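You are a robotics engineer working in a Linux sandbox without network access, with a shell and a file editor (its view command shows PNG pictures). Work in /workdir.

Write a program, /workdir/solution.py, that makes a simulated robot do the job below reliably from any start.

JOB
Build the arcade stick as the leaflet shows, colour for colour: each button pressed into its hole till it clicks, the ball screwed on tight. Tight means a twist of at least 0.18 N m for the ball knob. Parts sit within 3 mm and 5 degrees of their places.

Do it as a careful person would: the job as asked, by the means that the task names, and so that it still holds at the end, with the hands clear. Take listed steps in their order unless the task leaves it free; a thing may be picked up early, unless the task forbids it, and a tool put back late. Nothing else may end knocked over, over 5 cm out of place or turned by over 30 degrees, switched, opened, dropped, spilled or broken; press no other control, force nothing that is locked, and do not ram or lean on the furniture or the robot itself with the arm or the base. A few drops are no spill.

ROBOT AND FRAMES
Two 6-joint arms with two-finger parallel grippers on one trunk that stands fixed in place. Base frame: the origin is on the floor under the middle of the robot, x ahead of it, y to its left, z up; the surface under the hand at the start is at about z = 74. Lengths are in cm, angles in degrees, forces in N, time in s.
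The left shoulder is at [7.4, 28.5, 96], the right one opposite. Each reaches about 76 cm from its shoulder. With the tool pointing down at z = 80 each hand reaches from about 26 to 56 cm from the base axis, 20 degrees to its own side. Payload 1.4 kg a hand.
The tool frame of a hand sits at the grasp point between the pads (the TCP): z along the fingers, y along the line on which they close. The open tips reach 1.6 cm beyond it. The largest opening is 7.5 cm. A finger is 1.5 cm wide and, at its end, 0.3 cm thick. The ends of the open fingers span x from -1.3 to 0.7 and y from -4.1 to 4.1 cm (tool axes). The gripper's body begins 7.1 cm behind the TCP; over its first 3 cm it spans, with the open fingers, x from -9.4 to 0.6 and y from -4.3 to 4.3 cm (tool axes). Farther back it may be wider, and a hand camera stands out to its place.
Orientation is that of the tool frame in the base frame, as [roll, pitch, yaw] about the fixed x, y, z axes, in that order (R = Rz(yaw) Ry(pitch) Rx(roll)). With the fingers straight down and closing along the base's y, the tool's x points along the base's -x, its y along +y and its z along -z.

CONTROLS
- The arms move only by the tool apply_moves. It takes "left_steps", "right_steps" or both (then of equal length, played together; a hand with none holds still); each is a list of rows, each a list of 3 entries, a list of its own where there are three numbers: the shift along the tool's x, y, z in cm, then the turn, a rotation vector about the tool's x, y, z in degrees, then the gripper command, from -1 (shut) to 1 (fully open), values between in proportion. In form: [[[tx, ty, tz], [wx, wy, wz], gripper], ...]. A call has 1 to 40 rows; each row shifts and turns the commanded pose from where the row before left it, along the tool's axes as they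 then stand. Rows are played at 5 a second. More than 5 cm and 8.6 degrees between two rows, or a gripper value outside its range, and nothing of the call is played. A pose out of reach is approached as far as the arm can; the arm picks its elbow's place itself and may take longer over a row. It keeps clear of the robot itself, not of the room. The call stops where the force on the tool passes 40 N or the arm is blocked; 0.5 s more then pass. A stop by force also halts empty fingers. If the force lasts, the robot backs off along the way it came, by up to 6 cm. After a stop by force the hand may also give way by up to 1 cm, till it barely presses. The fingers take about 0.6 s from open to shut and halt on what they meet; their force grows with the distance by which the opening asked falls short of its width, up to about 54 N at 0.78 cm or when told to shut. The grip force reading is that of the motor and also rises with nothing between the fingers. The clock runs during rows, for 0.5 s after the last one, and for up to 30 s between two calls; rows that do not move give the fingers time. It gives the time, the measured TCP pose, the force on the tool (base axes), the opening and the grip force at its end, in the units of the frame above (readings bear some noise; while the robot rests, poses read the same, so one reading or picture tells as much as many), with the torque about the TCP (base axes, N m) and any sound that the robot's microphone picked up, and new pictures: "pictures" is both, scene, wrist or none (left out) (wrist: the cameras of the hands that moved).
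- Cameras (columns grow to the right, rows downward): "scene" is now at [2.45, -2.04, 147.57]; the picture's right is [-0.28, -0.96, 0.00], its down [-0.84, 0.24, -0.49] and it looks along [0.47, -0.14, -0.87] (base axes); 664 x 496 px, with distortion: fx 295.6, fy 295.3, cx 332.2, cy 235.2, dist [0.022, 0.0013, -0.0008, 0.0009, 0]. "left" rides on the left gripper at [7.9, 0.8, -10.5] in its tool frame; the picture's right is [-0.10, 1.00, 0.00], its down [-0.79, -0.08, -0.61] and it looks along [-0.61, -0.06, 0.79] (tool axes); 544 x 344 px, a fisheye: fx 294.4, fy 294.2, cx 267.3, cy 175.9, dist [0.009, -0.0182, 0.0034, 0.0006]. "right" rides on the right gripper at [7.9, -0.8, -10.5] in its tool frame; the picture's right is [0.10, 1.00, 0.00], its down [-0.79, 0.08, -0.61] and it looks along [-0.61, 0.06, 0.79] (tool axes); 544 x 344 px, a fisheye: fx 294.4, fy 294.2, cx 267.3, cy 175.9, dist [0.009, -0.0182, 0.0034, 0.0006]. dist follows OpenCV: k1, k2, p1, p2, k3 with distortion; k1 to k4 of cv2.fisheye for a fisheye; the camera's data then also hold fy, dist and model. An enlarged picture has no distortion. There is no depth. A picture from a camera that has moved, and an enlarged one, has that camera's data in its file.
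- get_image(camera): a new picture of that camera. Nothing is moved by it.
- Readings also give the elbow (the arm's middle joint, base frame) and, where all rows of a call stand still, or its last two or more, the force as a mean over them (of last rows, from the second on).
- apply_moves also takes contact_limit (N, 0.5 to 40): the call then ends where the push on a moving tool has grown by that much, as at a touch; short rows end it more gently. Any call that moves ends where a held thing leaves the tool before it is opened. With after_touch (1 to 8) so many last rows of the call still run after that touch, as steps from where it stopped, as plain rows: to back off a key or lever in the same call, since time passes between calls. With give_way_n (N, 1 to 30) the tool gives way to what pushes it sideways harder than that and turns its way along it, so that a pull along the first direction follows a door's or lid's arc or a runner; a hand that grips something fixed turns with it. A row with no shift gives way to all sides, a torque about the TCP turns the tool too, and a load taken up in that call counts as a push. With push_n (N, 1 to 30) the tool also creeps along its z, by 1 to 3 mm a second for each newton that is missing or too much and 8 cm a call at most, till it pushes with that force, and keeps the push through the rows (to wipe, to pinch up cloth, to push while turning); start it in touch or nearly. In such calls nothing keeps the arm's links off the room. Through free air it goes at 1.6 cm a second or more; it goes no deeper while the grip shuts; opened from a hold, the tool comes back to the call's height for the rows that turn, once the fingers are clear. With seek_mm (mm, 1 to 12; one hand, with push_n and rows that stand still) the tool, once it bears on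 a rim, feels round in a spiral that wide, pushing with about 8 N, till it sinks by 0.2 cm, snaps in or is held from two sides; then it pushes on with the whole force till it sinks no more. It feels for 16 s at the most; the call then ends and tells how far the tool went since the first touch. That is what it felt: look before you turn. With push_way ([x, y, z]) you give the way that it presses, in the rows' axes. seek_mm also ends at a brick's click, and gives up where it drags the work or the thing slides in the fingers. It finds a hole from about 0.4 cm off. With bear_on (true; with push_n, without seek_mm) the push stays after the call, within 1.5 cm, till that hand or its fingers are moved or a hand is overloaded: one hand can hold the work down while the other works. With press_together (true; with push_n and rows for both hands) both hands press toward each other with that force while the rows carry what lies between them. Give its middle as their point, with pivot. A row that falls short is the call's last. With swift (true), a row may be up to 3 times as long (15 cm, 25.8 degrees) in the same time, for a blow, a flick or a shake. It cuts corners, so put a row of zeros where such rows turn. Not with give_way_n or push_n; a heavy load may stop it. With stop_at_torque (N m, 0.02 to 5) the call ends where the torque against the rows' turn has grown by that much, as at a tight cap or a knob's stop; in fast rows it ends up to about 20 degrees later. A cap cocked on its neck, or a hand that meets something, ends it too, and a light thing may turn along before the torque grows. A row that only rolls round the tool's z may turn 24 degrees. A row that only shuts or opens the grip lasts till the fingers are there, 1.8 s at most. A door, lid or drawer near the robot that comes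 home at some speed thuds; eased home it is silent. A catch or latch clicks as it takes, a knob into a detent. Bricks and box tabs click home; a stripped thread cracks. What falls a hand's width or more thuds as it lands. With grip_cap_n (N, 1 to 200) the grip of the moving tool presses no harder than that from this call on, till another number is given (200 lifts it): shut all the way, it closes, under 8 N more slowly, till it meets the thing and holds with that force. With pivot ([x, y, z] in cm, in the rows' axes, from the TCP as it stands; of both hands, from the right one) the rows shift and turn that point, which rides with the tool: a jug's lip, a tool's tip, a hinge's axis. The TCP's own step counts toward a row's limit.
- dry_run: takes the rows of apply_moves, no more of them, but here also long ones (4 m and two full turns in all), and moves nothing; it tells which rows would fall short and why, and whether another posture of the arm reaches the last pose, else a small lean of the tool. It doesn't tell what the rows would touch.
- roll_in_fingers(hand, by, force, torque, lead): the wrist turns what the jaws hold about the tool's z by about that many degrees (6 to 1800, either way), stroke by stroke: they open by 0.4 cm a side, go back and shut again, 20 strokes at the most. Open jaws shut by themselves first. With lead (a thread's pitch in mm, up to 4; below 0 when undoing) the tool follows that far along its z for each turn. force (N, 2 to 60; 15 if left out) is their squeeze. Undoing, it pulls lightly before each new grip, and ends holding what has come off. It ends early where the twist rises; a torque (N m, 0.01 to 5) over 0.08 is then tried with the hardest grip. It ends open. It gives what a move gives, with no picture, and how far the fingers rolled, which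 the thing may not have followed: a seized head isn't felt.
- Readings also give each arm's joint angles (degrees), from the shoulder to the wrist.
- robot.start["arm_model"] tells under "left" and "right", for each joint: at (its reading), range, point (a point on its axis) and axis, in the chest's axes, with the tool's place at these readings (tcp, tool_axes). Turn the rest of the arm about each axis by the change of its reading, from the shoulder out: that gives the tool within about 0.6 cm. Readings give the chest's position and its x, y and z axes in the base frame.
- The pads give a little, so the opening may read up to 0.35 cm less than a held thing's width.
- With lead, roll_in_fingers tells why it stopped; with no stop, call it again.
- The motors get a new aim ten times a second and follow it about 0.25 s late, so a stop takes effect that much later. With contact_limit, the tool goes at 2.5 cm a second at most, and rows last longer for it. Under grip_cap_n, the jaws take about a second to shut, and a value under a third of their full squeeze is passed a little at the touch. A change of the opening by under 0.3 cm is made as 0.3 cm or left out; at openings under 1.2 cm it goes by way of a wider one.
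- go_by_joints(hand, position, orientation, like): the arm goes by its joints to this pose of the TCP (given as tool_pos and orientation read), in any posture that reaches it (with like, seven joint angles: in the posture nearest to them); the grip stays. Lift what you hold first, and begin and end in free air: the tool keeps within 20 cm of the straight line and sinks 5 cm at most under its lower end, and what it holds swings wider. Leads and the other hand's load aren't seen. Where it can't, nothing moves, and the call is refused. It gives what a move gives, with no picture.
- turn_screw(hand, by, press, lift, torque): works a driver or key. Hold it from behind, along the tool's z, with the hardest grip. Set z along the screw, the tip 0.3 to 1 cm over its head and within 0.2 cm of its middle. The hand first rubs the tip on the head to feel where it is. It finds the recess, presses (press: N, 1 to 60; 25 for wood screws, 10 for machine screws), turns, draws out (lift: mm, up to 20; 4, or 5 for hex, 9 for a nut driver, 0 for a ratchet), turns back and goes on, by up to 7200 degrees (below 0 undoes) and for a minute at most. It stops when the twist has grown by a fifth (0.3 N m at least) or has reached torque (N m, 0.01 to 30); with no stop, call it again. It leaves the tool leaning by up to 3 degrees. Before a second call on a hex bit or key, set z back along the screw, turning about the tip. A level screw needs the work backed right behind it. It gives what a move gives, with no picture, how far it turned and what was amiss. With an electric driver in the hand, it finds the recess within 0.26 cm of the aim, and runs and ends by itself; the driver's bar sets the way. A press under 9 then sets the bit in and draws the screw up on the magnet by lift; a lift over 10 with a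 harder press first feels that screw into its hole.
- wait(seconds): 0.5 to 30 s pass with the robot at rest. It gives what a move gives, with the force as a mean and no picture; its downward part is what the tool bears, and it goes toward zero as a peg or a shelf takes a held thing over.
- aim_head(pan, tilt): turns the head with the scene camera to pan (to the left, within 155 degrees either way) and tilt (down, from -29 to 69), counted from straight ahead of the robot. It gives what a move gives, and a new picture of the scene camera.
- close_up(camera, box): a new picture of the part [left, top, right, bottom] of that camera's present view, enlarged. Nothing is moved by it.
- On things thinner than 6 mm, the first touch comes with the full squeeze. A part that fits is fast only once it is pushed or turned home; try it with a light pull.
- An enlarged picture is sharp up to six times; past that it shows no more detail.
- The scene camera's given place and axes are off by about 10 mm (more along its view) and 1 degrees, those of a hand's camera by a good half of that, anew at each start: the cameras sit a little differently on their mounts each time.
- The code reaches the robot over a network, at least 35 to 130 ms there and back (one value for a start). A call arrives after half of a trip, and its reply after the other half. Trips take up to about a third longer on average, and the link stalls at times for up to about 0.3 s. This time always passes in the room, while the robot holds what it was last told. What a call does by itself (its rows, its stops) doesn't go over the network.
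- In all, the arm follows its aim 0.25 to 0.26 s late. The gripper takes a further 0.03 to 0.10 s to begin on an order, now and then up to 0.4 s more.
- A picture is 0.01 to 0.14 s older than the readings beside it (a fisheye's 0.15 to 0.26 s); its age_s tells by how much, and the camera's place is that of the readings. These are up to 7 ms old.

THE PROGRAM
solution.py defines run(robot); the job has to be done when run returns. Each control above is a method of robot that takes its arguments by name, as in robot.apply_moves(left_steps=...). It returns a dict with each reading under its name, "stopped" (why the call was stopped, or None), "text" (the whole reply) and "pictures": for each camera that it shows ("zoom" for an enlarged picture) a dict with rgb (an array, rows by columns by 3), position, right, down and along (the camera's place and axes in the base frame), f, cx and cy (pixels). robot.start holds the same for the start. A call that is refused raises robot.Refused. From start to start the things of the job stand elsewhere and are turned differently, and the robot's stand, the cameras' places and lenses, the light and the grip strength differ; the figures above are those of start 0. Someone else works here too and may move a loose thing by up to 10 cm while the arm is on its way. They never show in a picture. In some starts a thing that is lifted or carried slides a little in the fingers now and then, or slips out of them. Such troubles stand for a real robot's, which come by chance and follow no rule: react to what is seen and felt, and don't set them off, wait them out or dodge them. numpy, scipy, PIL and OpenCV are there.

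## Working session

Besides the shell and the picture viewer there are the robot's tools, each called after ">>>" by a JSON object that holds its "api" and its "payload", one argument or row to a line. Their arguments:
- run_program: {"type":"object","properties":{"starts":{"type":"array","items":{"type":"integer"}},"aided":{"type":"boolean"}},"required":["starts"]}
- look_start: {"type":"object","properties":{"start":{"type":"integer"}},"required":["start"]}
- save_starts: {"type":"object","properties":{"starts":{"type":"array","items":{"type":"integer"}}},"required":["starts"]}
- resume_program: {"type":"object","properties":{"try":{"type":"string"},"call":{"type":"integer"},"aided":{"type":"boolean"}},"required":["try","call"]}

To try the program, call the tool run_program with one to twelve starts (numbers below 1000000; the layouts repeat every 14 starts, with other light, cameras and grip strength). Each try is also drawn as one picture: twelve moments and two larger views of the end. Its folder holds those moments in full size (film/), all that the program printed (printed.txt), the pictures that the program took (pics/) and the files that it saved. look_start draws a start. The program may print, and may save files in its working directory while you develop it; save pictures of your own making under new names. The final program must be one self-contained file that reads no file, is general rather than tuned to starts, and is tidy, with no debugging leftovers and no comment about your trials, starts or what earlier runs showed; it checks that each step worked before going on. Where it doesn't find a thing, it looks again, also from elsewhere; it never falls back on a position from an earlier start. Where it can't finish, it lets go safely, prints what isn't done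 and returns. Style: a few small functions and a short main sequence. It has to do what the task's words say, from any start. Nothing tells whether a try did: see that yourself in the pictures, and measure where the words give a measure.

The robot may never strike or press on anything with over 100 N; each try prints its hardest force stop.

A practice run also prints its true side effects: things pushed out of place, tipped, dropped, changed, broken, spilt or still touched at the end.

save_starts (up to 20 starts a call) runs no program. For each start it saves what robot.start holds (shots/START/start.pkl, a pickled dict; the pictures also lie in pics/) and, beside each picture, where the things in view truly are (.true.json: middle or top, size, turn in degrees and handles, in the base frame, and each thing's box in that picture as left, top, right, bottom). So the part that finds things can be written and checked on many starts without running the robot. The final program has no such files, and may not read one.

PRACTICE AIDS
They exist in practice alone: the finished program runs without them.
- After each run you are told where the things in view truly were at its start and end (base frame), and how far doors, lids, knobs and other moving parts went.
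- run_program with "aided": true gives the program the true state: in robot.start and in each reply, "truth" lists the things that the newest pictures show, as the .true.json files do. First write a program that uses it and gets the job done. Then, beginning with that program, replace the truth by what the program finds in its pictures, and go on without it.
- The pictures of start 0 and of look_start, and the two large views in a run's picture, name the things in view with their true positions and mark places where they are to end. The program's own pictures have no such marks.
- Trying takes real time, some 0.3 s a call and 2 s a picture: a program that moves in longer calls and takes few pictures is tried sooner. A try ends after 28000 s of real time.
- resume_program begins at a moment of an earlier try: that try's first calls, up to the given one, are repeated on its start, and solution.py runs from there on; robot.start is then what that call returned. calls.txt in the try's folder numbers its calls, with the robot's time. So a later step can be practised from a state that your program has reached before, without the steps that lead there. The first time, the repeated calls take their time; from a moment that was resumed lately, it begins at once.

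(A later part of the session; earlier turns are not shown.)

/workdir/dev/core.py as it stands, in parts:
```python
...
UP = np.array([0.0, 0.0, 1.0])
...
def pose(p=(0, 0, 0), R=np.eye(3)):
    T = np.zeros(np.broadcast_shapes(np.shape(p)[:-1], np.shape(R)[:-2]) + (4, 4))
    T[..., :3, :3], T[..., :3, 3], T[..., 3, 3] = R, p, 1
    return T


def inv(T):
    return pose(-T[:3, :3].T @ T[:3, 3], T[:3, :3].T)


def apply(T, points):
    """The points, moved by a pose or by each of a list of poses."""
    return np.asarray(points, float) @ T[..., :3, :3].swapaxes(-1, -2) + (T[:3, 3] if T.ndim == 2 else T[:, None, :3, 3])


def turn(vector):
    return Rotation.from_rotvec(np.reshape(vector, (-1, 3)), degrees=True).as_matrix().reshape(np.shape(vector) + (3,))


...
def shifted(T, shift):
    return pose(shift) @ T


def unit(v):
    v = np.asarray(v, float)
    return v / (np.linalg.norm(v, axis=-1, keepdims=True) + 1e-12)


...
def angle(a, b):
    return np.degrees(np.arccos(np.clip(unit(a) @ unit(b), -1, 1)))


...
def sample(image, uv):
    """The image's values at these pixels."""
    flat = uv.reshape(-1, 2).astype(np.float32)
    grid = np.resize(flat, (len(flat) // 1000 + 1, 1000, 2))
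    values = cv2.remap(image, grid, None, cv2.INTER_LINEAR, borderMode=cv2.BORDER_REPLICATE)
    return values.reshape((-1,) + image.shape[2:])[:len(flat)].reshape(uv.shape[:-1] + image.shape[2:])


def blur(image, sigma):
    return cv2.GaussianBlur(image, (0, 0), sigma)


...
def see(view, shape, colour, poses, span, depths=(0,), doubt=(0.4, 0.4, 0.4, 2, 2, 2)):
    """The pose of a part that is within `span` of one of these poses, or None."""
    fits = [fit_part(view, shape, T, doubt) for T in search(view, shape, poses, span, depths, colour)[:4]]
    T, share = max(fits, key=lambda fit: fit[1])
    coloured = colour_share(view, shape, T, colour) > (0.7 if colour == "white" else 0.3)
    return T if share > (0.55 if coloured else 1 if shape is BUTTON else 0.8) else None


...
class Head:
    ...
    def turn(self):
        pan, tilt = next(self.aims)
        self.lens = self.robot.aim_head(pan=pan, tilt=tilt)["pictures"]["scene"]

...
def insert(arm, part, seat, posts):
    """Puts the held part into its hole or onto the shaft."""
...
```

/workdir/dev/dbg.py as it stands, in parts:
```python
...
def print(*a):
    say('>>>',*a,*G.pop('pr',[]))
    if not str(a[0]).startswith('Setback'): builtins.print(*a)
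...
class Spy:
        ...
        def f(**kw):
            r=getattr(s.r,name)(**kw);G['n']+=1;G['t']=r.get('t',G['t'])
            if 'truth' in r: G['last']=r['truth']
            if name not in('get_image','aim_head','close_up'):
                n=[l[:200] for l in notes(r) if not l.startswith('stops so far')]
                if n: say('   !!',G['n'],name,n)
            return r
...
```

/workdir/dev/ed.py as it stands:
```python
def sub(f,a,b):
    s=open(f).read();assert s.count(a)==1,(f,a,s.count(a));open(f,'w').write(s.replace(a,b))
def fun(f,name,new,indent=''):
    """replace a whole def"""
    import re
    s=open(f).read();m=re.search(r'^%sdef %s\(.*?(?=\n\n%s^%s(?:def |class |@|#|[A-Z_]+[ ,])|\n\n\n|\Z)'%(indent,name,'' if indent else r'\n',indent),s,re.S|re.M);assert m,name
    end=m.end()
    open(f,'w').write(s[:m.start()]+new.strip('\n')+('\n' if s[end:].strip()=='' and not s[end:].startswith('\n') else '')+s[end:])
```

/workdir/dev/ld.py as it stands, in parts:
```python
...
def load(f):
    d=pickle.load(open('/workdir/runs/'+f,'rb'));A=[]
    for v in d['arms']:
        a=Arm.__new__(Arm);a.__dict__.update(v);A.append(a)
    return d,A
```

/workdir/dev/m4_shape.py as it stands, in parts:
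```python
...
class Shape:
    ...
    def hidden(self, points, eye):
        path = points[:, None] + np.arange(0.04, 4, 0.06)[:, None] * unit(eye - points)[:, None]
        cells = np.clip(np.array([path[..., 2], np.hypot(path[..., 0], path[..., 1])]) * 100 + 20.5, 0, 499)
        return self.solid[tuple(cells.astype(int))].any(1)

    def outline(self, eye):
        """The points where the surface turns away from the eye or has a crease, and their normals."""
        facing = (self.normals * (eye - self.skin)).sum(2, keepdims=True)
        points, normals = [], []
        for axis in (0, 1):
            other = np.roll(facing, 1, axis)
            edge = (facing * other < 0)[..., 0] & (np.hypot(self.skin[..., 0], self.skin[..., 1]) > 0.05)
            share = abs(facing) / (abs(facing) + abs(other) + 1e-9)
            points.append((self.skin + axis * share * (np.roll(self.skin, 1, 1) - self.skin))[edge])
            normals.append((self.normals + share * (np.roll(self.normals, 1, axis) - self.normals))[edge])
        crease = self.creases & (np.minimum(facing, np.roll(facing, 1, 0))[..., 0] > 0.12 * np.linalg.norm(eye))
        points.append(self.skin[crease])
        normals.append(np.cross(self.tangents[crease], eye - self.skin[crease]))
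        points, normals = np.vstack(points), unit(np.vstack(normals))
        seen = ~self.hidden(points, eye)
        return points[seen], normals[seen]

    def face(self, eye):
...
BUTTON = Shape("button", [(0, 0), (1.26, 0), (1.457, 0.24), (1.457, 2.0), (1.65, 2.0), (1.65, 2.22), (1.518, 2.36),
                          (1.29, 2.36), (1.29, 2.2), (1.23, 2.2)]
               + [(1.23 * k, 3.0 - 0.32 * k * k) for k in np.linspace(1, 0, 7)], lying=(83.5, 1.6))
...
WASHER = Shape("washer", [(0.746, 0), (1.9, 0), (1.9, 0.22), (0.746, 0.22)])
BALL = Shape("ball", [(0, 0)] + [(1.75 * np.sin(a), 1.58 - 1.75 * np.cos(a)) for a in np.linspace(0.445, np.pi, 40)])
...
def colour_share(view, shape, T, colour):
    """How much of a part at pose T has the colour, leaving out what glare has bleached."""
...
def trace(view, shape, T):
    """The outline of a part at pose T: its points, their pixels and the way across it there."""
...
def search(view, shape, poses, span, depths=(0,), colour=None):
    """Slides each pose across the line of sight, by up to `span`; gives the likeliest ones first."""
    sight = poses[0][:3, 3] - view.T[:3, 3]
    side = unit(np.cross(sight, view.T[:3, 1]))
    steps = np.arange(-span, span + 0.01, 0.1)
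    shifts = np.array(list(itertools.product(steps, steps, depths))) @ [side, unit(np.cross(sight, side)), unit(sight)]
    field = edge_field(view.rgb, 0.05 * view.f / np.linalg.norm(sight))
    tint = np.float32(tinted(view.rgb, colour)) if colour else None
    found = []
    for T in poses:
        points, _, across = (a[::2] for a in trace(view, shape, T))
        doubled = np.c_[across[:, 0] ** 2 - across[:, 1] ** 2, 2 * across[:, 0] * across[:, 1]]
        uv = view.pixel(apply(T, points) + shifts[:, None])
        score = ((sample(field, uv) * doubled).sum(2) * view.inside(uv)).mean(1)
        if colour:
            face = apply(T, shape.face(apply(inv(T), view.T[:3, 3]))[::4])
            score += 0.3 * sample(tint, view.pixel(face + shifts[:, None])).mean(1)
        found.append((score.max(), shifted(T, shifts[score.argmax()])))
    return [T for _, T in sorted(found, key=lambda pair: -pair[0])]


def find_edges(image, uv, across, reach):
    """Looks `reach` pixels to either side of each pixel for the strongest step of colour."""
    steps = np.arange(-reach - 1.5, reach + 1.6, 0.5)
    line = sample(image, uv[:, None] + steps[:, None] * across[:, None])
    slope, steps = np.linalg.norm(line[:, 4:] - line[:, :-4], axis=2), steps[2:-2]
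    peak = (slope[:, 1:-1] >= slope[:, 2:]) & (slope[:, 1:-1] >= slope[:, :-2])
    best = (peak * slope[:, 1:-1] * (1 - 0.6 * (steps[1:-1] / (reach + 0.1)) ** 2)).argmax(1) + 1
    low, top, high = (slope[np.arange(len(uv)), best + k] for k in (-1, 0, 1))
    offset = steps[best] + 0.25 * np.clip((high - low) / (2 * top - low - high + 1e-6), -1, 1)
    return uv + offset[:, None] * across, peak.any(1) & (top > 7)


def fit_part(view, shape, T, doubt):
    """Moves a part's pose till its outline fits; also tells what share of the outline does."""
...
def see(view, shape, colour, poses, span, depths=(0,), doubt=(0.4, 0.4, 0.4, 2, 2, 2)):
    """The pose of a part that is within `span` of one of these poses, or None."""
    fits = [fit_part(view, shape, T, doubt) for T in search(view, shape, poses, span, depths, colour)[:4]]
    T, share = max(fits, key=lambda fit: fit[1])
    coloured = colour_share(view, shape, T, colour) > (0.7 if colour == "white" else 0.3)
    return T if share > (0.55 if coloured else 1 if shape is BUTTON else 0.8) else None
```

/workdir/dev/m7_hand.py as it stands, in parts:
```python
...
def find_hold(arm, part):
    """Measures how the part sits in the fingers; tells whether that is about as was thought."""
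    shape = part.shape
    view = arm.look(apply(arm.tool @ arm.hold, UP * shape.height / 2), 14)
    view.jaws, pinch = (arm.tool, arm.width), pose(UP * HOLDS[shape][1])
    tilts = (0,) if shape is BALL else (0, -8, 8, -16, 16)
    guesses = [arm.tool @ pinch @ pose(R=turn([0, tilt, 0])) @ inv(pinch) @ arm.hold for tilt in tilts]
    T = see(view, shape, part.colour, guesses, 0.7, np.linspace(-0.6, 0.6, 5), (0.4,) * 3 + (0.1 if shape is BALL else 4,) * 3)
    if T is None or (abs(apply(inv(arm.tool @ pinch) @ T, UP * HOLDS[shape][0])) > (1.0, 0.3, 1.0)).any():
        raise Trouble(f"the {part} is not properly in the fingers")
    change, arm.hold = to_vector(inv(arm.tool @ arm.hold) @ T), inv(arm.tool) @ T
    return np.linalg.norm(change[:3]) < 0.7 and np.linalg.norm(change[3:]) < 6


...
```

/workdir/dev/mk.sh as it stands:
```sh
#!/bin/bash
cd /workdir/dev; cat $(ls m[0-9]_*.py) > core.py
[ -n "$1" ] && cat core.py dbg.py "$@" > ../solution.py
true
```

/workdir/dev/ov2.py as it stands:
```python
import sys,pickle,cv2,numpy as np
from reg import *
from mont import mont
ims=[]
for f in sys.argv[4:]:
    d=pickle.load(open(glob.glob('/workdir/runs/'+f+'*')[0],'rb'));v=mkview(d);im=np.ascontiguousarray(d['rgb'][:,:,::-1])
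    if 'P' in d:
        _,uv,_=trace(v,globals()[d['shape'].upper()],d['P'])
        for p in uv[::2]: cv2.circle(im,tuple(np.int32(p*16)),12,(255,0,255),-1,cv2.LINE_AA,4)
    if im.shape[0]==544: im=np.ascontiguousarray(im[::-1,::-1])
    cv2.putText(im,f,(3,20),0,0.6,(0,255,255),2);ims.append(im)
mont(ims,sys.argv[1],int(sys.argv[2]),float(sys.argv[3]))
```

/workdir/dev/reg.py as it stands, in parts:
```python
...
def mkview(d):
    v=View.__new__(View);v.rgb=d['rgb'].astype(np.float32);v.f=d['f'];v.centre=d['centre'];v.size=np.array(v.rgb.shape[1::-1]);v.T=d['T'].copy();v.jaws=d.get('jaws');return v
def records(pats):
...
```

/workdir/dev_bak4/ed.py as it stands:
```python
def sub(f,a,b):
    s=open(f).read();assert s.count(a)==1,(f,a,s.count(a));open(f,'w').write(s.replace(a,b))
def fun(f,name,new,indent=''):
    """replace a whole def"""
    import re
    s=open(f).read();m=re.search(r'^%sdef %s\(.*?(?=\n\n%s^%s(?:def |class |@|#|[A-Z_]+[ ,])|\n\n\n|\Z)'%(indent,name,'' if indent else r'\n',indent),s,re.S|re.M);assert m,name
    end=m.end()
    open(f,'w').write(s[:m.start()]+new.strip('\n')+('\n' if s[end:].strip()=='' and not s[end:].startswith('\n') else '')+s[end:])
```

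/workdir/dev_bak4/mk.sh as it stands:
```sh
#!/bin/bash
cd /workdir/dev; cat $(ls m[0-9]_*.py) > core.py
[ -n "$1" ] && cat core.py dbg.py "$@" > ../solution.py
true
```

View /tmp/a.png

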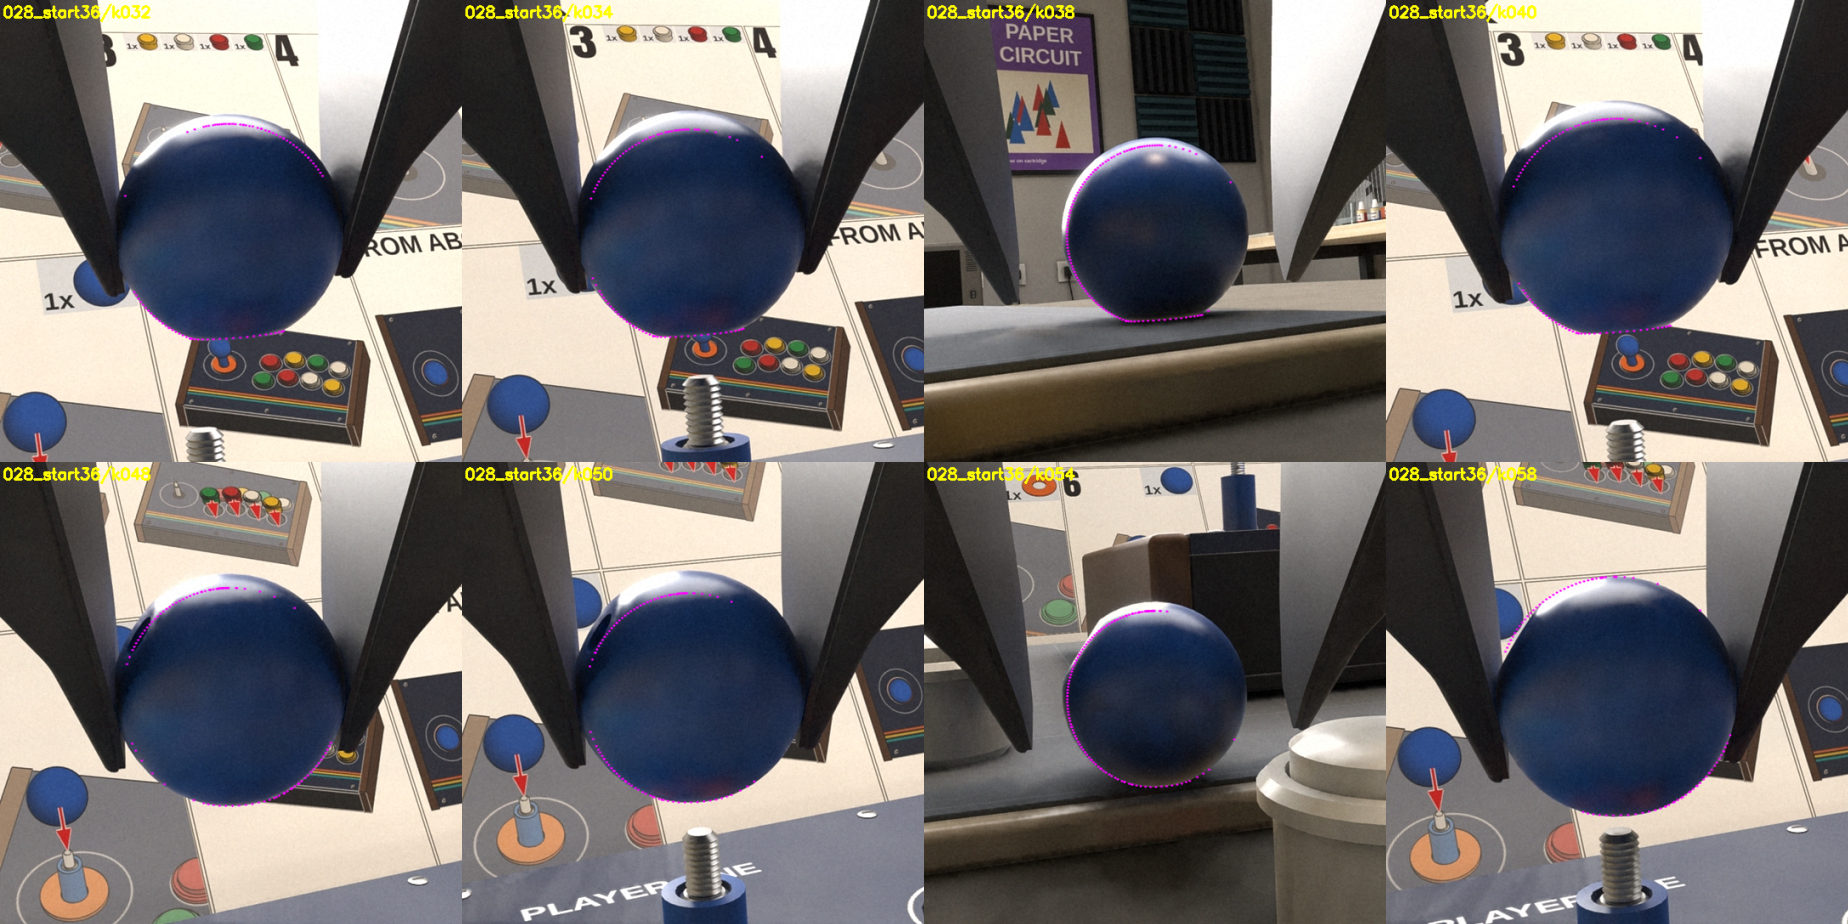

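```bash
cd /workdir/dev; cat > reg3.py <<'E'
import sys,time,collections,multiprocessing as mp
import core
from reg import *
def one(r):
    d=pickle.load(open(r['f'],'rb'));v=mkview(d);sh=getattr(core,r['shape'].upper());F=[];f0=core.fit_part
    def spy(*a):
        x=f0(*a);F.append(x);return x
    core.fit_part=spy;t=time.time()
    T=core.see(v,sh,d['colour'],d['poses'],*d['a'],**d['k']);core.fit_part=f0
    ok=T is not None
    if T is None: T=max(F,key=lambda f:f[1])[0]
    share=[f[1] for f in F if f[0] is T][0]
    r.update(ok2=ok,m2=apply(T,UP*sh.height/2),share2=share,eye=v.T[:3,3],dt=time.time()-t,tilt2=angle(T[:3,2],UP));return r
def evaluate(who,shapes,pats=('02[5-9]_*','03*'),show=0.25):
    R=[r for r in records(pats) if r['who'] in who and r['shape'] in shapes]
    R=[r for r in R if not('027_start2' in r['f'] and r['shape']=='washer' and r['share']<.75)]
    with mp.Pool(2) as p: R=p.map(one,R,4)
    for w in who:
      for s in shapes:
        L=[r for r in R if r['shape']==s and r['who']==w]
        if not L: continue
        e=np.array([np.linalg.norm((r['m2']-r['true'])[:2]) for r in L]);e0=np.array([np.linalg.norm((r['m']-r['true'])[:2]) for r in L])
        print(w,s,len(L),'ok',sum(r['ok2'] for r in L),'was',sum(r['ok'] for r in L),'xy err',np.percentile(e,[50,75,90,97,100]),'was',np.percentile(e0,[50,75,90,97,100]),'share',np.percentile([r['share2'] for r in L],[0,10,50]),'t',round(np.mean([r['dt'] for r in L]),2))
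    for r in R:
        e=(r['m2']-r['true'])
        if np.linalg.norm(e[:2])>show or not r['ok2']: print('  ',r['f'][14:],r['shape'],r['ok2'],round(r['share2'],2),e,'was',r['m']-r['true'],r['ttilt'])
    return R
if __name__=='__main__': evaluate(sys.argv[1].split(','),sys.argv[2].split(','),show=float(sys.argv[3]))
E
export OMP_NUM_THREADS=1 OPENBLAS_NUM_THREADS=1; time python3 reg3.py find_hold ball 0.2
```

```text
find_hold ball 63 ok 63 was 63 xy err [0.11 0.56 1.01 1.29 1.53] was [0.11 0.56 1.01 1.29 1.53] share [0.56 0.65 0.95] t 0.14
   028_start36/k032_find_hold.pkl ball True 0.85 [ 0.47 -0.13  0.07] was [ 0.47 -0.13  0.07] 1
   028_start36/k034_find_hold.pkl ball True 0.72 [ 0.97 -0.36  0.02] was [ 0.97 -0.36  0.02] 0
   028_start36/k040_find_hold.pkl ball True 0.73 [ 0.87 -0.24 -0.02] was [ 0.87 -0.24 -0.02] 2
   028_start36/k042_find_hold.pkl ball True 0.72 [ 0.94 -0.31  0.07] was [ 0.94 -0.31  0.07] 1
   028_start36/k048_find_hold.pkl ball True 0.75 [ 0.73 -0.23 -0.1 ] was [ 0.73 -0.23 -0.1 ] 126
   028_start36/k050_find_hold.pkl ball True 0.65 [ 1.19 -0.38 -0.31] was [ 1.19 -0.38 -0.31] 126
   028_start36/k060_find_hold.pkl ball True 0.71 [ 0.4  -0.14  0.01] was [ 0.4  -0.14  0.01] 125
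   028_start36/k062_find_hold.pkl ball True 0.59 [ 1.1  -0.37 -0.15] was [ 1.1  -0.37 -0.15] 125
   028_start36/k064_find_hold.pkl ball True 0.6 [ 1.26 -0.34 -0.26] was [ 1.26 -0.34 -0.26] 125
   028_start36/k066_find_hold.pkl ball True 0.56 [ 1.48 -0.38 -0.28] was [ 1.48 -0.38 -0.28] 125
   028_start36/k087_find_hold.pkl ball True 0.72 [ 0.47 -0.13 -0.01] was [ 0.47 -0.13 -0.01] 102
   028_start36/k089_find_hold.pkl ball True 0.62 [ 1.25 -0.3  -0.25] was [ 1.25 -0.3  -0.25] 102
   028_start36/k095_find_hold.pkl ball True 0.82 [ 0.59 -0.18 -0.05] was [ 0.59 -0.18 -0.05] 102
   028_start36/k097_find_hold.pkl ball True 0.65 [ 0.97 -0.3  -0.15] was [ 0.97 -0.3  -0.15] 102
   028_start36/k111_find_hold.pkl ball True 0.81 [ 0.45 -0.15  0.12] was [ 0.45 -0.15  0.12] 102
   028_start36/k115_find_hold.pkl ball True 0.82 [ 0.54 -0.21  0.04] was [ 0.54 -0.21  0.04] 103
   028_start36/k119_find_hold.pkl ball True 0.77 [ 0.54 -0.22 -0.03] was [ 0.54 -0.22 -0.03] 103
   028_start36/k123_find_hold.pkl ball True 0.76 [ 0.55 -0.22  0.02] was [ 0.55 -0.22  0.02] 103
   028_start36/k127_find_hold.pkl ball True 0.67 [ 0.35 -0.12  0.06] was [ 0.35 -0.12  0.06] 103
   028_start36/k135_find_hold.pkl ball True 0.83 [ 0.5  -0.22  0.05] was [ 0.5  -0.22  0.05] 103
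   028_start36/k137_find_hold.pkl ball True 0.64 [ 0.87 -0.38 -0.06] was [ 0.87 -0.38 -0.06] 103
   028_start36/k143_find_hold.pkl ball True 0.75 [ 0.43 -0.13  0.06] was [ 0.43 -0.13  0.06] 125
   028_start36/k145_find_hold.pkl ball True 0.82 [ 0.54 -0.22  0.06] was [ 0.54 -0.22  0.06] 125
   028_start41/k035_find_hold.pkl ball True 0.65 [0.39 0.22 0.05] was [0.39 0.22 0.05] 4
real	0m5.352s
user	0m8.505s
sys	0m1.020s
```

```bash
cd /workdir/dev; cat > /tmp/e.py <<'E'
import sys;sys.path.insert(0,'/workdir/dev')
from ed import *
sub('m4_shape.py','''        seen = ~self.hidden(points, eye)
        return points[seen], normals[seen]
''','''        even = np.unique(np.floor(points / 0.1 + 0.37), axis=0, return_index=True)[1]
        seen = even[~self.hidden(points[even], eye)]
        return points[seen], normals[seen]
''')
E
python3 /tmp/e.py; ./mk.sh; export OMP_NUM_THREADS=1 OPENBLAS_NUM_THREADS=1; python3 reg3.py find_hold ball 2
cat > /tmp/p.py <<'E'
import sys;sys.path.insert(0,'/workdir/dev')
from reg import *
for f in ('028_start36/k034','028_start36/k050','028_start41/k035'):
    r=[r for r in records([f.split('/')[0]]) if f in r['f']][0];d=pickle.load(open(r['f'],'rb'));v=mkview(d)
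    T=shifted(d['P'],r['true']-r['m']);p,uv,ac=trace(v,BALL,T);im=blur(v.rgb,.8)
    print(f)
    for k in np.argsort(-p[:,2])[[0,10,25,-40,-1]]:
        s=np.arange(-22,9,1.);line=sample(im,uv[k]+s[:,None]*ac[k]);print(p[k].round(1),np.linalg.norm(line[2:]-line[:-2],axis=1).astype(int))
E
python3 /tmp/p.py
```

```text
find_hold ball 63 ok 62 was 63 xy err [0.1  0.62 1.   1.19 1.27] was [0.11 0.56 1.01 1.29 1.53] share [0.5  0.62 0.96] t 0.15
   028_start36/k089_find_hold.pkl ball False 0.5 [ 0.99 -0.27 -0.16] was [ 1.25 -0.3  -0.25] 102
028_start36/k034
[-0.2  0.   3.3] [ 3  3  7 15 24 31 34 35 36 37 39 41 39 37 34 30 30 29 25 21 18 17 19 21 22 19  8  1  1]
[-0.3  0.3  3.3] [ 3  2  6 17 25 29 32 36 40 41 41 39 34 32 33 32 31 30 26 21 19 21 23 23 17  7  1  0  0]
[-0.3 -0.9  3.1] [ 0  1  2  1  0  0  2  1  0  0  1  2  5  9 13 13 17 29 41 45 44 43 44 43 37 25 11  4 21]
[-0.1  1.3  0.4] [  7   5   3   5   9  12  13  17  30  75 153 176  96  17   4   1   0   1   2   3   0   1   2   1   1   1   1   2   2]
[-0.1  0.7  0. ] [  4   4   5   5   6  12  25  69 153 184 113  33   4   1   2   1   1   2   0   0   1   1   0   1   1   2   2   1   0]
028_start36/k050
[ 0.1 -0.1  3.3] [33 32 33 33 31 27 24 21 20 20 19 16 12  9 14 22 21 13  9  7  5  5  3 14 27 35 33 24 15]
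[0.1 0.5 3.3] [23 26 32 36 38 38 37 34 31 28 26 28 29 25 23 25 28 32 32 20  6  2  1  0  1  1  0  0  0]
[-0. -1.  3.] [  2   0   1   2   3   2   1   3   4   3   1   0   0   1   3   3   3   6  11  11   9   6   3   5  14  24  35  56 112]
[-0.3  1.4  0.5] [ 1  1  2  2  1  2  3  3  3  4  4  4  5 10 22 47 68 54 21  5  6  1  4  1  1  0  1  1  2]
[-0.7  0.4  0. ] [  1   1   2   1   2   4   6   3   2  10  16  29  82 165 176  87  13   4   1   1   1   3   1   0   0   2   1   1   0]
028_start41/k035
[-0.1 -0.   3.3] [ 2  4  5  4  6 14 28 42 47 43 37 33 26 17  6  3 11 17 18 17 15 15 16 16 13 10  7  6  6]
[-0.2  0.3  3.3] [0 2 3 2 1 2 3 2 3 4 5 5 7 8 7 4 2 1 0 0 2 3 4 4 3 5 6 5 4]
[-0.1 -1.   3. ] [  0   0   1   2   2   3   3   3   2   1   0   0   1   1   2   4   6   7   7   9  11  17  29  57 101 137 144 110  59]
[-0.2 -1.5  0.6] [ 0  1  3  4  4  4  6  7  8  8  9 11 14 22 38 52 56 48 27 10  3  1  0  0  0  0  0  0  1]
[-0.8 -0.1  0. ] [  1   1   2   4   7  11  15  35  94 155 122  13  71  93  74  32   8  18   9   1   1   0   0   0   0   0   0   0   1]
```

```bash
cd /workdir/dev; cat > /tmp/e.py <<'E'
import sys;sys.path.insert(0,'/workdir/dev')
from ed import *
fun('m4_shape.py','find_edges','''
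def find_edges(image, uv, across, reach):
    """Looks `reach` pixels to either side of each pixel for the strongest sharp step of colour."""
    steps = np.arange(-reach - 4.5, reach + 4.6, 0.5)
    line = sample(image, uv[:, None] + steps[:, None] * across[:, None])
    slope, steps = np.linalg.norm(line[:, 4:] - line[:, :-4], axis=2), steps[9:-9]
    far_low, low, top, high, far_high = (slope[:, 7 + k:][:, :len(steps)] for k in (-7, -1, 0, 1, 7))
    peak = (top >= low) & (top >= high) & (top > 7) & (top > 1.8 * np.minimum(far_low, far_high))
    best = np.arange(len(uv)), (peak * top * (1 - 0.6 * (steps / (reach + 0.1)) ** 2)).argmax(1)
    offset = steps + 0.25 * np.clip((high - low) / (2 * top - low - high + 1e-6), -1, 1)
    return uv + offset[best][:, None] * across, peak.any(1)
''')
sub('m4_shape.py','''    """Slides each pose across the line of sight, by up to `span`; gives the likeliest ones first."""''','''    """Slides each pose, at each depth, across the line of sight by up to `span`; gives the likeliest ones first."""''')
sub('m4_shape.py','''        found.append((score.max(), shifted(T, shifts[score.argmax()])))
''','''        best = score.reshape(-1, len(depths)).argmax(0) * len(depths) + np.arange(len(depths))
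        found += [(score[k], shifted(T, shifts[k])) for k in best]
''')
sub('m4_shape.py','depths, colour)[:4]]','depths, colour)[:6]]')
E
python3 /tmp/e.py; ./mk.sh; export OMP_NUM_THREADS=1 OPENBLAS_NUM_THREADS=1; python3 reg3.py find_hold ball,button,sleeve,washer 0.2
```

```text
find_hold ball 63 ok 63 was 63 xy err [0.06 0.09 0.12 0.16 0.6 ] was [0.11 0.56 1.01 1.29 1.53] share [0.7  0.88 0.96] t 0.37
find_hold button 66 ok 66 was 64 xy err [0.05 0.08 0.11 0.15 0.69] was [0.05 0.08 0.11 0.26 0.69] share [0.63 0.84 0.88] t 0.73
find_hold sleeve 35 ok 35 was 35 xy err [0.08 0.17 0.29 0.33 0.36] was [0.07 0.09 0.17 0.25 0.27] share [0.89 0.96 0.99] t 0.44
find_hold washer 73 ok 70 was 68 xy err [0.06 0.11 0.23 0.89 1.35] was [0.06 0.09 0.19 0.38 0.93] share [0.53 0.7  0.99] t 0.44
   025_start0/k119_find_hold.pkl washer False 0.67 [-0.55  0.14  0.98] was [0.09 0.1  0.59] 31
   025_start0/k125_find_hold.pkl washer False 0.53 [ 0.88 -0.38  0.31] was [-0.01 -0.19  0.11] 3
   025_start4/k093_find_hold.pkl button True 0.91 [ 0.67  0.17 -0.33] was [ 0.67  0.17 -0.33] 1
   027_start16/k031_find_hold.pkl sleeve True 0.97 [ 0.27 -0.15 -0.05] was [-0.07  0.02  0.11] 0
   027_start16/k033_find_hold.pkl sleeve True 0.99 [ 0.31 -0.11 -0.13] was [-0.04  0.08  0.03] 0
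   027_start16/k076_find_hold.pkl washer True 0.6 [ 0.94  0.13 -0.13] was [ 0.78 -0.5  -0.04] 7
   027_start16/k082_find_hold.pkl washer True 1.0 [-0.21  0.08  0.14] was [-0.23  0.09  0.14] 2
   027_start17/k028_find_hold.pkl sleeve True 0.98 [ 0.21 -0.18  0.  ] was [-0.12  0.07  0.13] 1
   027_start17/k041_find_hold.pkl washer True 0.6 [-0.25 -0.03 -0.07] was [-0.1   0.09  0.11] 3
   027_start22/k053_find_hold.pkl sleeve True 0.99 [ 0.34 -0.1  -0.06] was [0.04 0.   0.07] 0
   027_start22/k066_find_hold.pkl washer True 1.0 [-0.2   0.1   0.07] was [-0.25  0.12  0.07] 1
   027_start23/k019_find_hold.pkl button True 0.63 [ 0.37 -0.09  0.39] was [ 0.36 -0.09  0.39] 1
   027_start23/k038_find_hold.pkl sleeve True 1.0 [ 0.24 -0.01  0.04] was [ 0.19 -0.01  0.08] 0
   027_start23/k040_find_hold.pkl sleeve True 0.97 [ 0.25 -0.07  0.04] was [ 0.24 -0.06  0.05] 0
   028_start36/k009_find_hold.pkl sleeve True 0.95 [ 0.29 -0.03 -0.01] was [0.06 0.04 0.08] 1
   028_start36/k016_find_hold.pkl washer True 0.56 [-0.31 -0.24 -0.38] was [ 0.66 -0.08 -0.66] 9
   028_start36/k023_find_hold.pkl washer False 0.54 [ 0.99 -0.92 -0.8 ] was [-0.01 -0.01  0.14] 2
   028_start36/k064_find_hold.pkl ball True 0.7 [ 0.27 -0.01  0.08] was [ 1.26 -0.34 -0.26] 125
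   028_start36/k066_find_hold.pkl ball True 0.7 [ 0.58 -0.18 -0.03] was [ 1.48 -0.38 -0.28] 125
   028_start41/k014_find_hold.pkl sleeve True 0.98 [ 0.24 -0.14  0.01] was [0.04 0.02 0.1 ] 0
   028_start41/k024_find_hold.pkl washer True 0.58 [-0.3  -0.05 -0.07] was [0.05 0.02 0.07] 1
```

```bash
cd /workdir/dev; cat > /tmp/e.py <<'E'
import sys;sys.path.insert(0,'/workdir/dev')
from ed import *
fun('m4_shape.py','see','''
def see(view, shape, colour, poses, span, depths=(0,), doubt=(0.4, 0.4, 0.4, 2, 2, 2)):
    """The pose of a part that is within `span` of one of these poses, or None."""
    def distance(T):
        return np.linalg.norm(apply(T, UP * shape.height / 2) - view.T[:3, 3])

    fits = [fit_part(view, shape, T, doubt) for T in search(view, shape, poses, span, depths, colour)[:6]]
    T, share = max(fits, key=lambda fit: fit[1] - 0.15 * abs(distance(fit[0]) - distance(poses[0])))
    coloured = colour_share(view, shape, T, colour) > (0.7 if colour == "white" else 0.3)
    return T if share > (0.55 if coloured else 1 if shape is BUTTON else 0.8) else None
''')
E
python3 /tmp/e.py; ./mk.sh; export OMP_NUM_THREADS=1 OPENBLAS_NUM_THREADS=1; python3 reg3.py find_hold ball,button,sleeve,washer 0.2;  python3 ov2.py /tmp/a.png 4 0.8 028_start36/k016 028_start36/k023 028_start41/k024 027_start17/k041 025_start4/k093 027_start23/k019 027_start22/k053 027_start23/k040; grep -E "k(14|16|23|25) " ../runs/028_start36/dbg.txt
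```

```text
find_hold ball 63 ok 63 was 63 xy err [0.07 0.1  0.13 0.59 0.61] was [0.11 0.56 1.01 1.29 1.53] share [0.67 0.88 0.96] t 0.35
find_hold button 66 ok 66 was 64 xy err [0.05 0.08 0.11 0.15 0.69] was [0.05 0.08 0.11 0.26 0.69] share [0.61 0.84 0.88] t 0.68
find_hold sleeve 35 ok 35 was 35 xy err [0.07 0.15 0.27 0.3  0.33] was [0.07 0.09 0.17 0.25 0.27] share [0.89 0.95 0.99] t 0.43
find_hold washer 73 ok 70 was 68 xy err [0.06 0.12 0.24 0.89 1.35] was [0.06 0.09 0.19 0.38 0.93] share [0.53 0.7  0.99] t 0.43
   025_start0/k119_find_hold.pkl washer False 0.67 [-0.55  0.14  0.98] was [0.09 0.1  0.59] 31
   025_start0/k125_find_hold.pkl washer False 0.53 [ 0.88 -0.38  0.31] was [-0.01 -0.19  0.11] 3
   025_start4/k093_find_hold.pkl button True 0.91 [ 0.67  0.17 -0.33] was [ 0.67  0.17 -0.33] 1
   027_start16/k033_find_hold.pkl sleeve True 0.99 [ 0.31 -0.11 -0.13] was [-0.04  0.08  0.03] 0
   027_start16/k076_find_hold.pkl washer True 0.6 [ 0.94  0.13 -0.13] was [ 0.78 -0.5  -0.04] 7
   027_start16/k082_find_hold.pkl washer True 1.0 [-0.24  0.1   0.14] was [-0.23  0.09  0.14] 2
   027_start17/k028_find_hold.pkl sleeve True 0.98 [ 0.21 -0.18  0.  ] was [-0.12  0.07  0.13] 1
   027_start17/k041_find_hold.pkl washer True 0.6 [-0.25 -0.03 -0.07] was [-0.1   0.09  0.11] 3
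   027_start22/k066_find_hold.pkl washer True 1.0 [-0.2   0.1   0.07] was [-0.25  0.12  0.07] 1
   027_start23/k019_find_hold.pkl button True 0.61 [-0.23  0.07  0.19] was [ 0.36 -0.09  0.39] 1
   027_start23/k038_find_hold.pkl sleeve True 1.0 [ 0.24 -0.01  0.04] was [ 0.19 -0.01  0.08] 0
   027_start23/k040_find_hold.pkl sleeve True 0.97 [ 0.25 -0.07  0.04] was [ 0.24 -0.06  0.05] 0
   028_start36/k009_find_hold.pkl sleeve True 0.95 [ 0.29 -0.03 -0.01] was [0.06 0.04 0.08] 1
   028_start36/k016_find_hold.pkl washer True 0.56 [-0.31 -0.24 -0.38] was [ 0.66 -0.08 -0.66] 9
   028_start36/k023_find_hold.pkl washer False 0.54 [ 0.99 -0.92 -0.8 ] was [-0.01 -0.01  0.14] 2
   028_start36/k034_find_hold.pkl ball True 0.85 [ 0.38 -0.17  0.09] was [ 0.97 -0.36  0.02] 0
   028_start36/k064_find_hold.pkl ball True 0.67 [ 0.59 -0.13 -0.04] was [ 1.26 -0.34 -0.26] 125
   028_start36/k066_find_hold.pkl ball True 0.7 [ 0.58 -0.18 -0.03] was [ 1.48 -0.38 -0.28] 125
   028_start36/k137_find_hold.pkl ball True 0.8 [ 0.38 -0.21  0.03] was [ 0.87 -0.38 -0.06] 103
   028_start36/k145_find_hold.pkl ball True 0.79 [ 0.54 -0.22  0.06] was [ 0.54 -0.22  0.06] 125
   028_start41/k014_find_hold.pkl sleeve True 0.98 [ 0.24 -0.14  0.01] was [0.04 0.02 0.1 ] 0
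   028_start41/k024_find_hold.pkl washer True 0.58 [-0.3  -0.05 -0.07] was [0.05 0.02 0.07] 1
    k14 find_part orange washer OK 0.98 0.57 [-6.78 24.08 -4.19] d [-0.02  0.03 -0.  ] tilt 0.1 (array([-6.8, 24. , -4.2]), 0, -90.0)
    k16 find_hold orange washer none 0.51 0.66 [0.66 7.82 5.34] d [ 0.53 -0.11 -0.56] tilt 16.4 (array([0. , 7.9, 6. ]), 9, -122.0)
    k23 find_hold orange washer OK 0.99 0.86 [-0.11  8.19  6.24] d [-0.25  0.07 -0.03] tilt 2.2 (array([-0.1,  8.2,  6.1]), 2, -121.0)
    k25 find_hold orange washer OK 0.98 0.88 [-0.08  7.75  4.39] d [ 0.01 -0.   -0.  ] tilt 0.7 (array([-0.1,  7.7,  4.1]), 1, -122.0)
```

View /tmp/a.png

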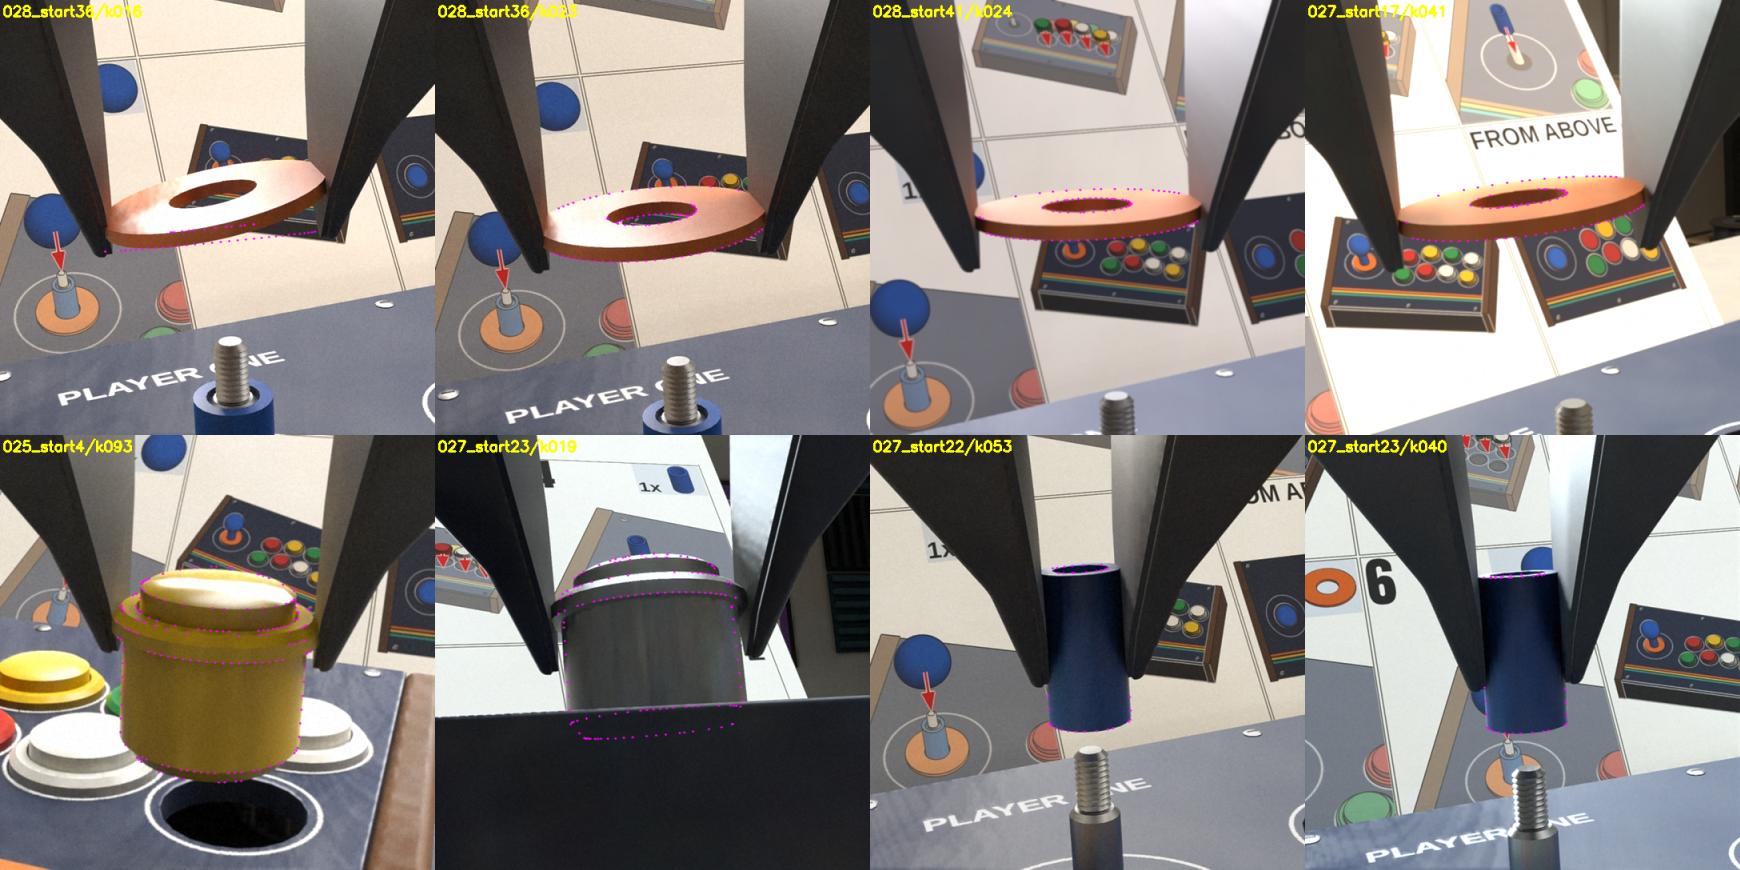

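```bash
cd /workdir/dev; cat > /tmp/t.py <<'E'
import sys;sys.path.insert(0,'/workdir/dev')
import core,reg3
from reg import *
fe=core.find_edges
def mk(gamma):
    def find_edges(image,uv,across,reach):
        found,good=fe(image,uv,across,reach)
        if gamma==1: return found,good
        steps=np.arange(-2.5,2.6,.5);line=sample(image,found[:,None]+steps[:,None]*across[:,None])**gamma
        w=np.linalg.norm(line[:,2:]-line[:,:-2],axis=2)**2+1e-6
        return found+(w@steps[1:-1]/w.sum(1))[:,None]*across,good
    return find_edges
for g in (1,2.2):
    core.find_edges=mk(g)
    R=reg3.evaluate(['find_hold'],['sleeve','ball','button','washer'],show=9)
    for s in ['sleeve','ball','button','washer']:
        e=np.array([(r['m2']-r['true'])@unit(r['true']-r['eye']) for r in R if r['shape']==s]);print(g,s,'depth err',np.percentile(e,[10,25,50,75,90]))
E
export OMP_NUM_THREADS=1 OPENBLAS_NUM_THREADS=1; python3 /tmp/t.py | grep -v '^   '
```

```text
find_hold sleeve 35 ok 35 was 35 xy err [0.07 0.15 0.27 0.3  0.33] was [0.07 0.09 0.17 0.25 0.27] share [0.89 0.95 0.99] t 0.47
find_hold ball 63 ok 63 was 63 xy err [0.07 0.1  0.13 0.59 0.61] was [0.11 0.56 1.01 1.29 1.53] share [0.67 0.88 0.96] t 0.37
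find_hold button 66 ok 66 was 64 xy err [0.05 0.08 0.11 0.15 0.69] was [0.05 0.08 0.11 0.26 0.69] share [0.61 0.84 0.88] t 0.75
find_hold washer 73 ok 70 was 68 xy err [0.06 0.12 0.24 0.89 1.35] was [0.06 0.09 0.19 0.38 0.93] share [0.53 0.7  0.99] t 0.47
1 sleeve depth err [-0.06 -0.01  0.02  0.07  0.26]
1 ball depth err [-0.13 -0.1  -0.05  0.02  0.05]
1 button depth err [-0.17 -0.13 -0.09 -0.04 -0.01]
1 washer depth err [-0.17 -0.12 -0.08 -0.05 -0.03]
find_hold sleeve 35 ok 35 was 35 xy err [0.05 0.1  0.18 0.2  0.23] was [0.07 0.09 0.17 0.25 0.27] share [0.91 0.94 0.99] t 0.46
find_hold ball 63 ok 63 was 63 xy err [0.07 0.11 0.15 0.42 0.58] was [0.11 0.56 1.01 1.29 1.53] share [0.7  0.89 0.97] t 0.32
find_hold button 66 ok 66 was 64 xy err [0.06 0.08 0.11 0.16 0.69] was [0.05 0.08 0.11 0.26 0.69] share [0.61 0.83 0.88] t 0.69
find_hold washer 73 ok 71 was 68 xy err [0.12 0.15 0.23 0.9  0.91] was [0.06 0.09 0.19 0.38 0.93] share [0.55 0.69 0.99] t 0.45
2.2 sleeve depth err [-0.1  -0.06 -0.02  0.01  0.13]
2.2 ball depth err [-0.14 -0.11 -0.07 -0.02  0.02]
2.2 button depth err [-0.17 -0.13 -0.09 -0.04 -0.02]
2.2 washer depth err [-0.21 -0.16 -0.13 -0.09 -0.07]
```

```bash
cd /workdir/dev; cat > /tmp/e.py <<'E'
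import sys;sys.path.insert(0,'/workdir/dev')
from ed import *
fun('m4_shape.py','see','''
def see(view, shape, colour, poses, span, depths=(0,), doubt=(0.4, 0.4, 0.4, 2, 2, 2)):
    """The pose of a part that is within `span` of one of these poses, or None. The first pose is the likeliest."""
    def distance(T):
        return np.linalg.norm(apply(T, UP * shape.height / 2) - view.T[:3, 3])

    guesses = search(view, shape, poses[:1], span, (0,), colour) + search(view, shape, poses, span, depths, colour)[:10]
    fits = [fit_part(view, shape, T, doubt) for T in guesses]
    T, share = max(fits, key=lambda fit: fit[1] - 0.1 * abs(distance(fit[0]) - distance(poses[0])))
    coloured = colour_share(view, shape, T, colour) > (0.7 if colour == "white" else 0.3)
    return T if share > (0.55 if coloured else 1 if shape is BUTTON else 0.8) else None
''')
sub('m7_hand.py','''    tilts = (0,) if shape is BALL else (0, -8, 8, -16, 16)
    guesses = [arm.tool @ pinch @ pose(R=turn([0, tilt, 0])) @ inv(pinch) @ arm.hold for tilt in tilts]
''','''    tilts = itertools.product((0, -8, 8, -16, 16) if shape is not BALL else (0,), (0, -7, 7) if shape is WASHER else (0,))
    guesses = [arm.tool @ pinch @ pose(R=turn([0, pitch, 0]) @ turn([0.8 * roll, 0, -0.6 * roll])) @ inv(pinch) @ arm.hold
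               for pitch, roll in tilts]
''')
sub('reg3.py',"    T=core.see(v,sh,d['colour'],d['poses']","""    if sh is core.WASHER and r['who']=='find_hold' and len(d['poses'])==5:
        tool=d['jaws'][0];pinch=pose(UP*1.15);hold=inv(tool)@d['poses'][0];ax=unit(np.cross([0,1,0],hold[:3,2]))
        d['poses']=[tool@pinch@pose(R=turn([0,p,0])@turn(ax*q))@inv(pinch)@hold for p in (0,-8,8,-16,16) for q in (0,-7,7)]
    T=core.see(v,sh,d['colour'],d['poses']""")
sub('m7_hand.py','''    guesses = [arm.tool @ pinch @ pose(R=turn([0, pitch, 0]) @ turn([0.8 * roll, 0, -0.6 * roll])) @ inv(pinch) @ arm.hold
               for pitch, roll in tilts]
''','''    turns = [turn([0, pitch, 0]) @ turn(roll * np.cross([0, 1, 0], arm.hold[:3, 2])) for pitch, roll in tilts]
    guesses = arm.tool @ pinch @ pose(R=np.array(turns)) @ inv(pinch) @ arm.hold
''')
E
python3 /tmp/e.py; ./mk.sh; export OMP_NUM_THREADS=1 OPENBLAS_NUM_THREADS=1; python3 reg3.py find_hold ball,button,sleeve,washer 0.2
```

```text
find_hold ball 63 ok 63 was 63 xy err [0.06 0.09 0.12 0.29 0.6 ] was [0.11 0.56 1.01 1.29 1.53] share [0.7  0.88 0.96] t 0.48
find_hold button 66 ok 66 was 64 xy err [0.05 0.08 0.11 0.15 0.69] was [0.05 0.08 0.11 0.26 0.69] share [0.61 0.84 0.89] t 1.04
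find_hold sleeve 35 ok 35 was 35 xy err [0.07 0.13 0.23 0.28 0.3 ] was [0.07 0.09 0.17 0.25 0.27] share [0.89 0.96 0.98] t 0.73
find_hold washer 73 ok 72 was 68 xy err [0.06 0.1  0.18 0.25 0.56] was [0.06 0.09 0.19 0.38 0.93] share [0.6  0.96 0.99] t 0.89
   025_start0/k119_find_hold.pkl washer False 0.67 [-0.55  0.14  0.98] was [0.09 0.1  0.59] 31
   025_start4/k093_find_hold.pkl button True 0.91 [ 0.67  0.17 -0.33] was [ 0.67  0.17 -0.33] 1
   027_start16/k076_find_hold.pkl washer True 0.96 [-0.55  0.14  0.04] was [ 0.78 -0.5  -0.04] 7
   027_start16/k082_find_hold.pkl washer True 1.0 [-0.24  0.1   0.14] was [-0.23  0.09  0.14] 2
   027_start17/k028_find_hold.pkl sleeve True 0.98 [ 0.21 -0.18  0.  ] was [-0.12  0.07  0.13] 1
   027_start22/k066_find_hold.pkl washer True 1.0 [-0.2   0.1   0.07] was [-0.25  0.12  0.07] 1
   027_start23/k019_find_hold.pkl button True 0.61 [-0.23  0.07  0.19] was [ 0.36 -0.09  0.39] 1
   027_start23/k040_find_hold.pkl sleeve True 0.97 [ 0.25 -0.07  0.04] was [ 0.24 -0.06  0.05] 0
   028_start36/k009_find_hold.pkl sleeve True 0.95 [ 0.29 -0.03 -0.01] was [0.06 0.04 0.08] 1
   028_start36/k034_find_hold.pkl ball True 0.85 [ 0.38 -0.17  0.09] was [ 0.97 -0.36  0.02] 0
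   028_start36/k064_find_hold.pkl ball True 0.7 [ 0.27 -0.01  0.08] was [ 1.26 -0.34 -0.26] 125
   028_start36/k066_find_hold.pkl ball True 0.7 [ 0.58 -0.18 -0.03] was [ 1.48 -0.38 -0.28] 125
   028_start41/k014_find_hold.pkl sleeve True 0.98 [ 0.24 -0.14  0.01] was [0.04 0.02 0.1 ] 0
```

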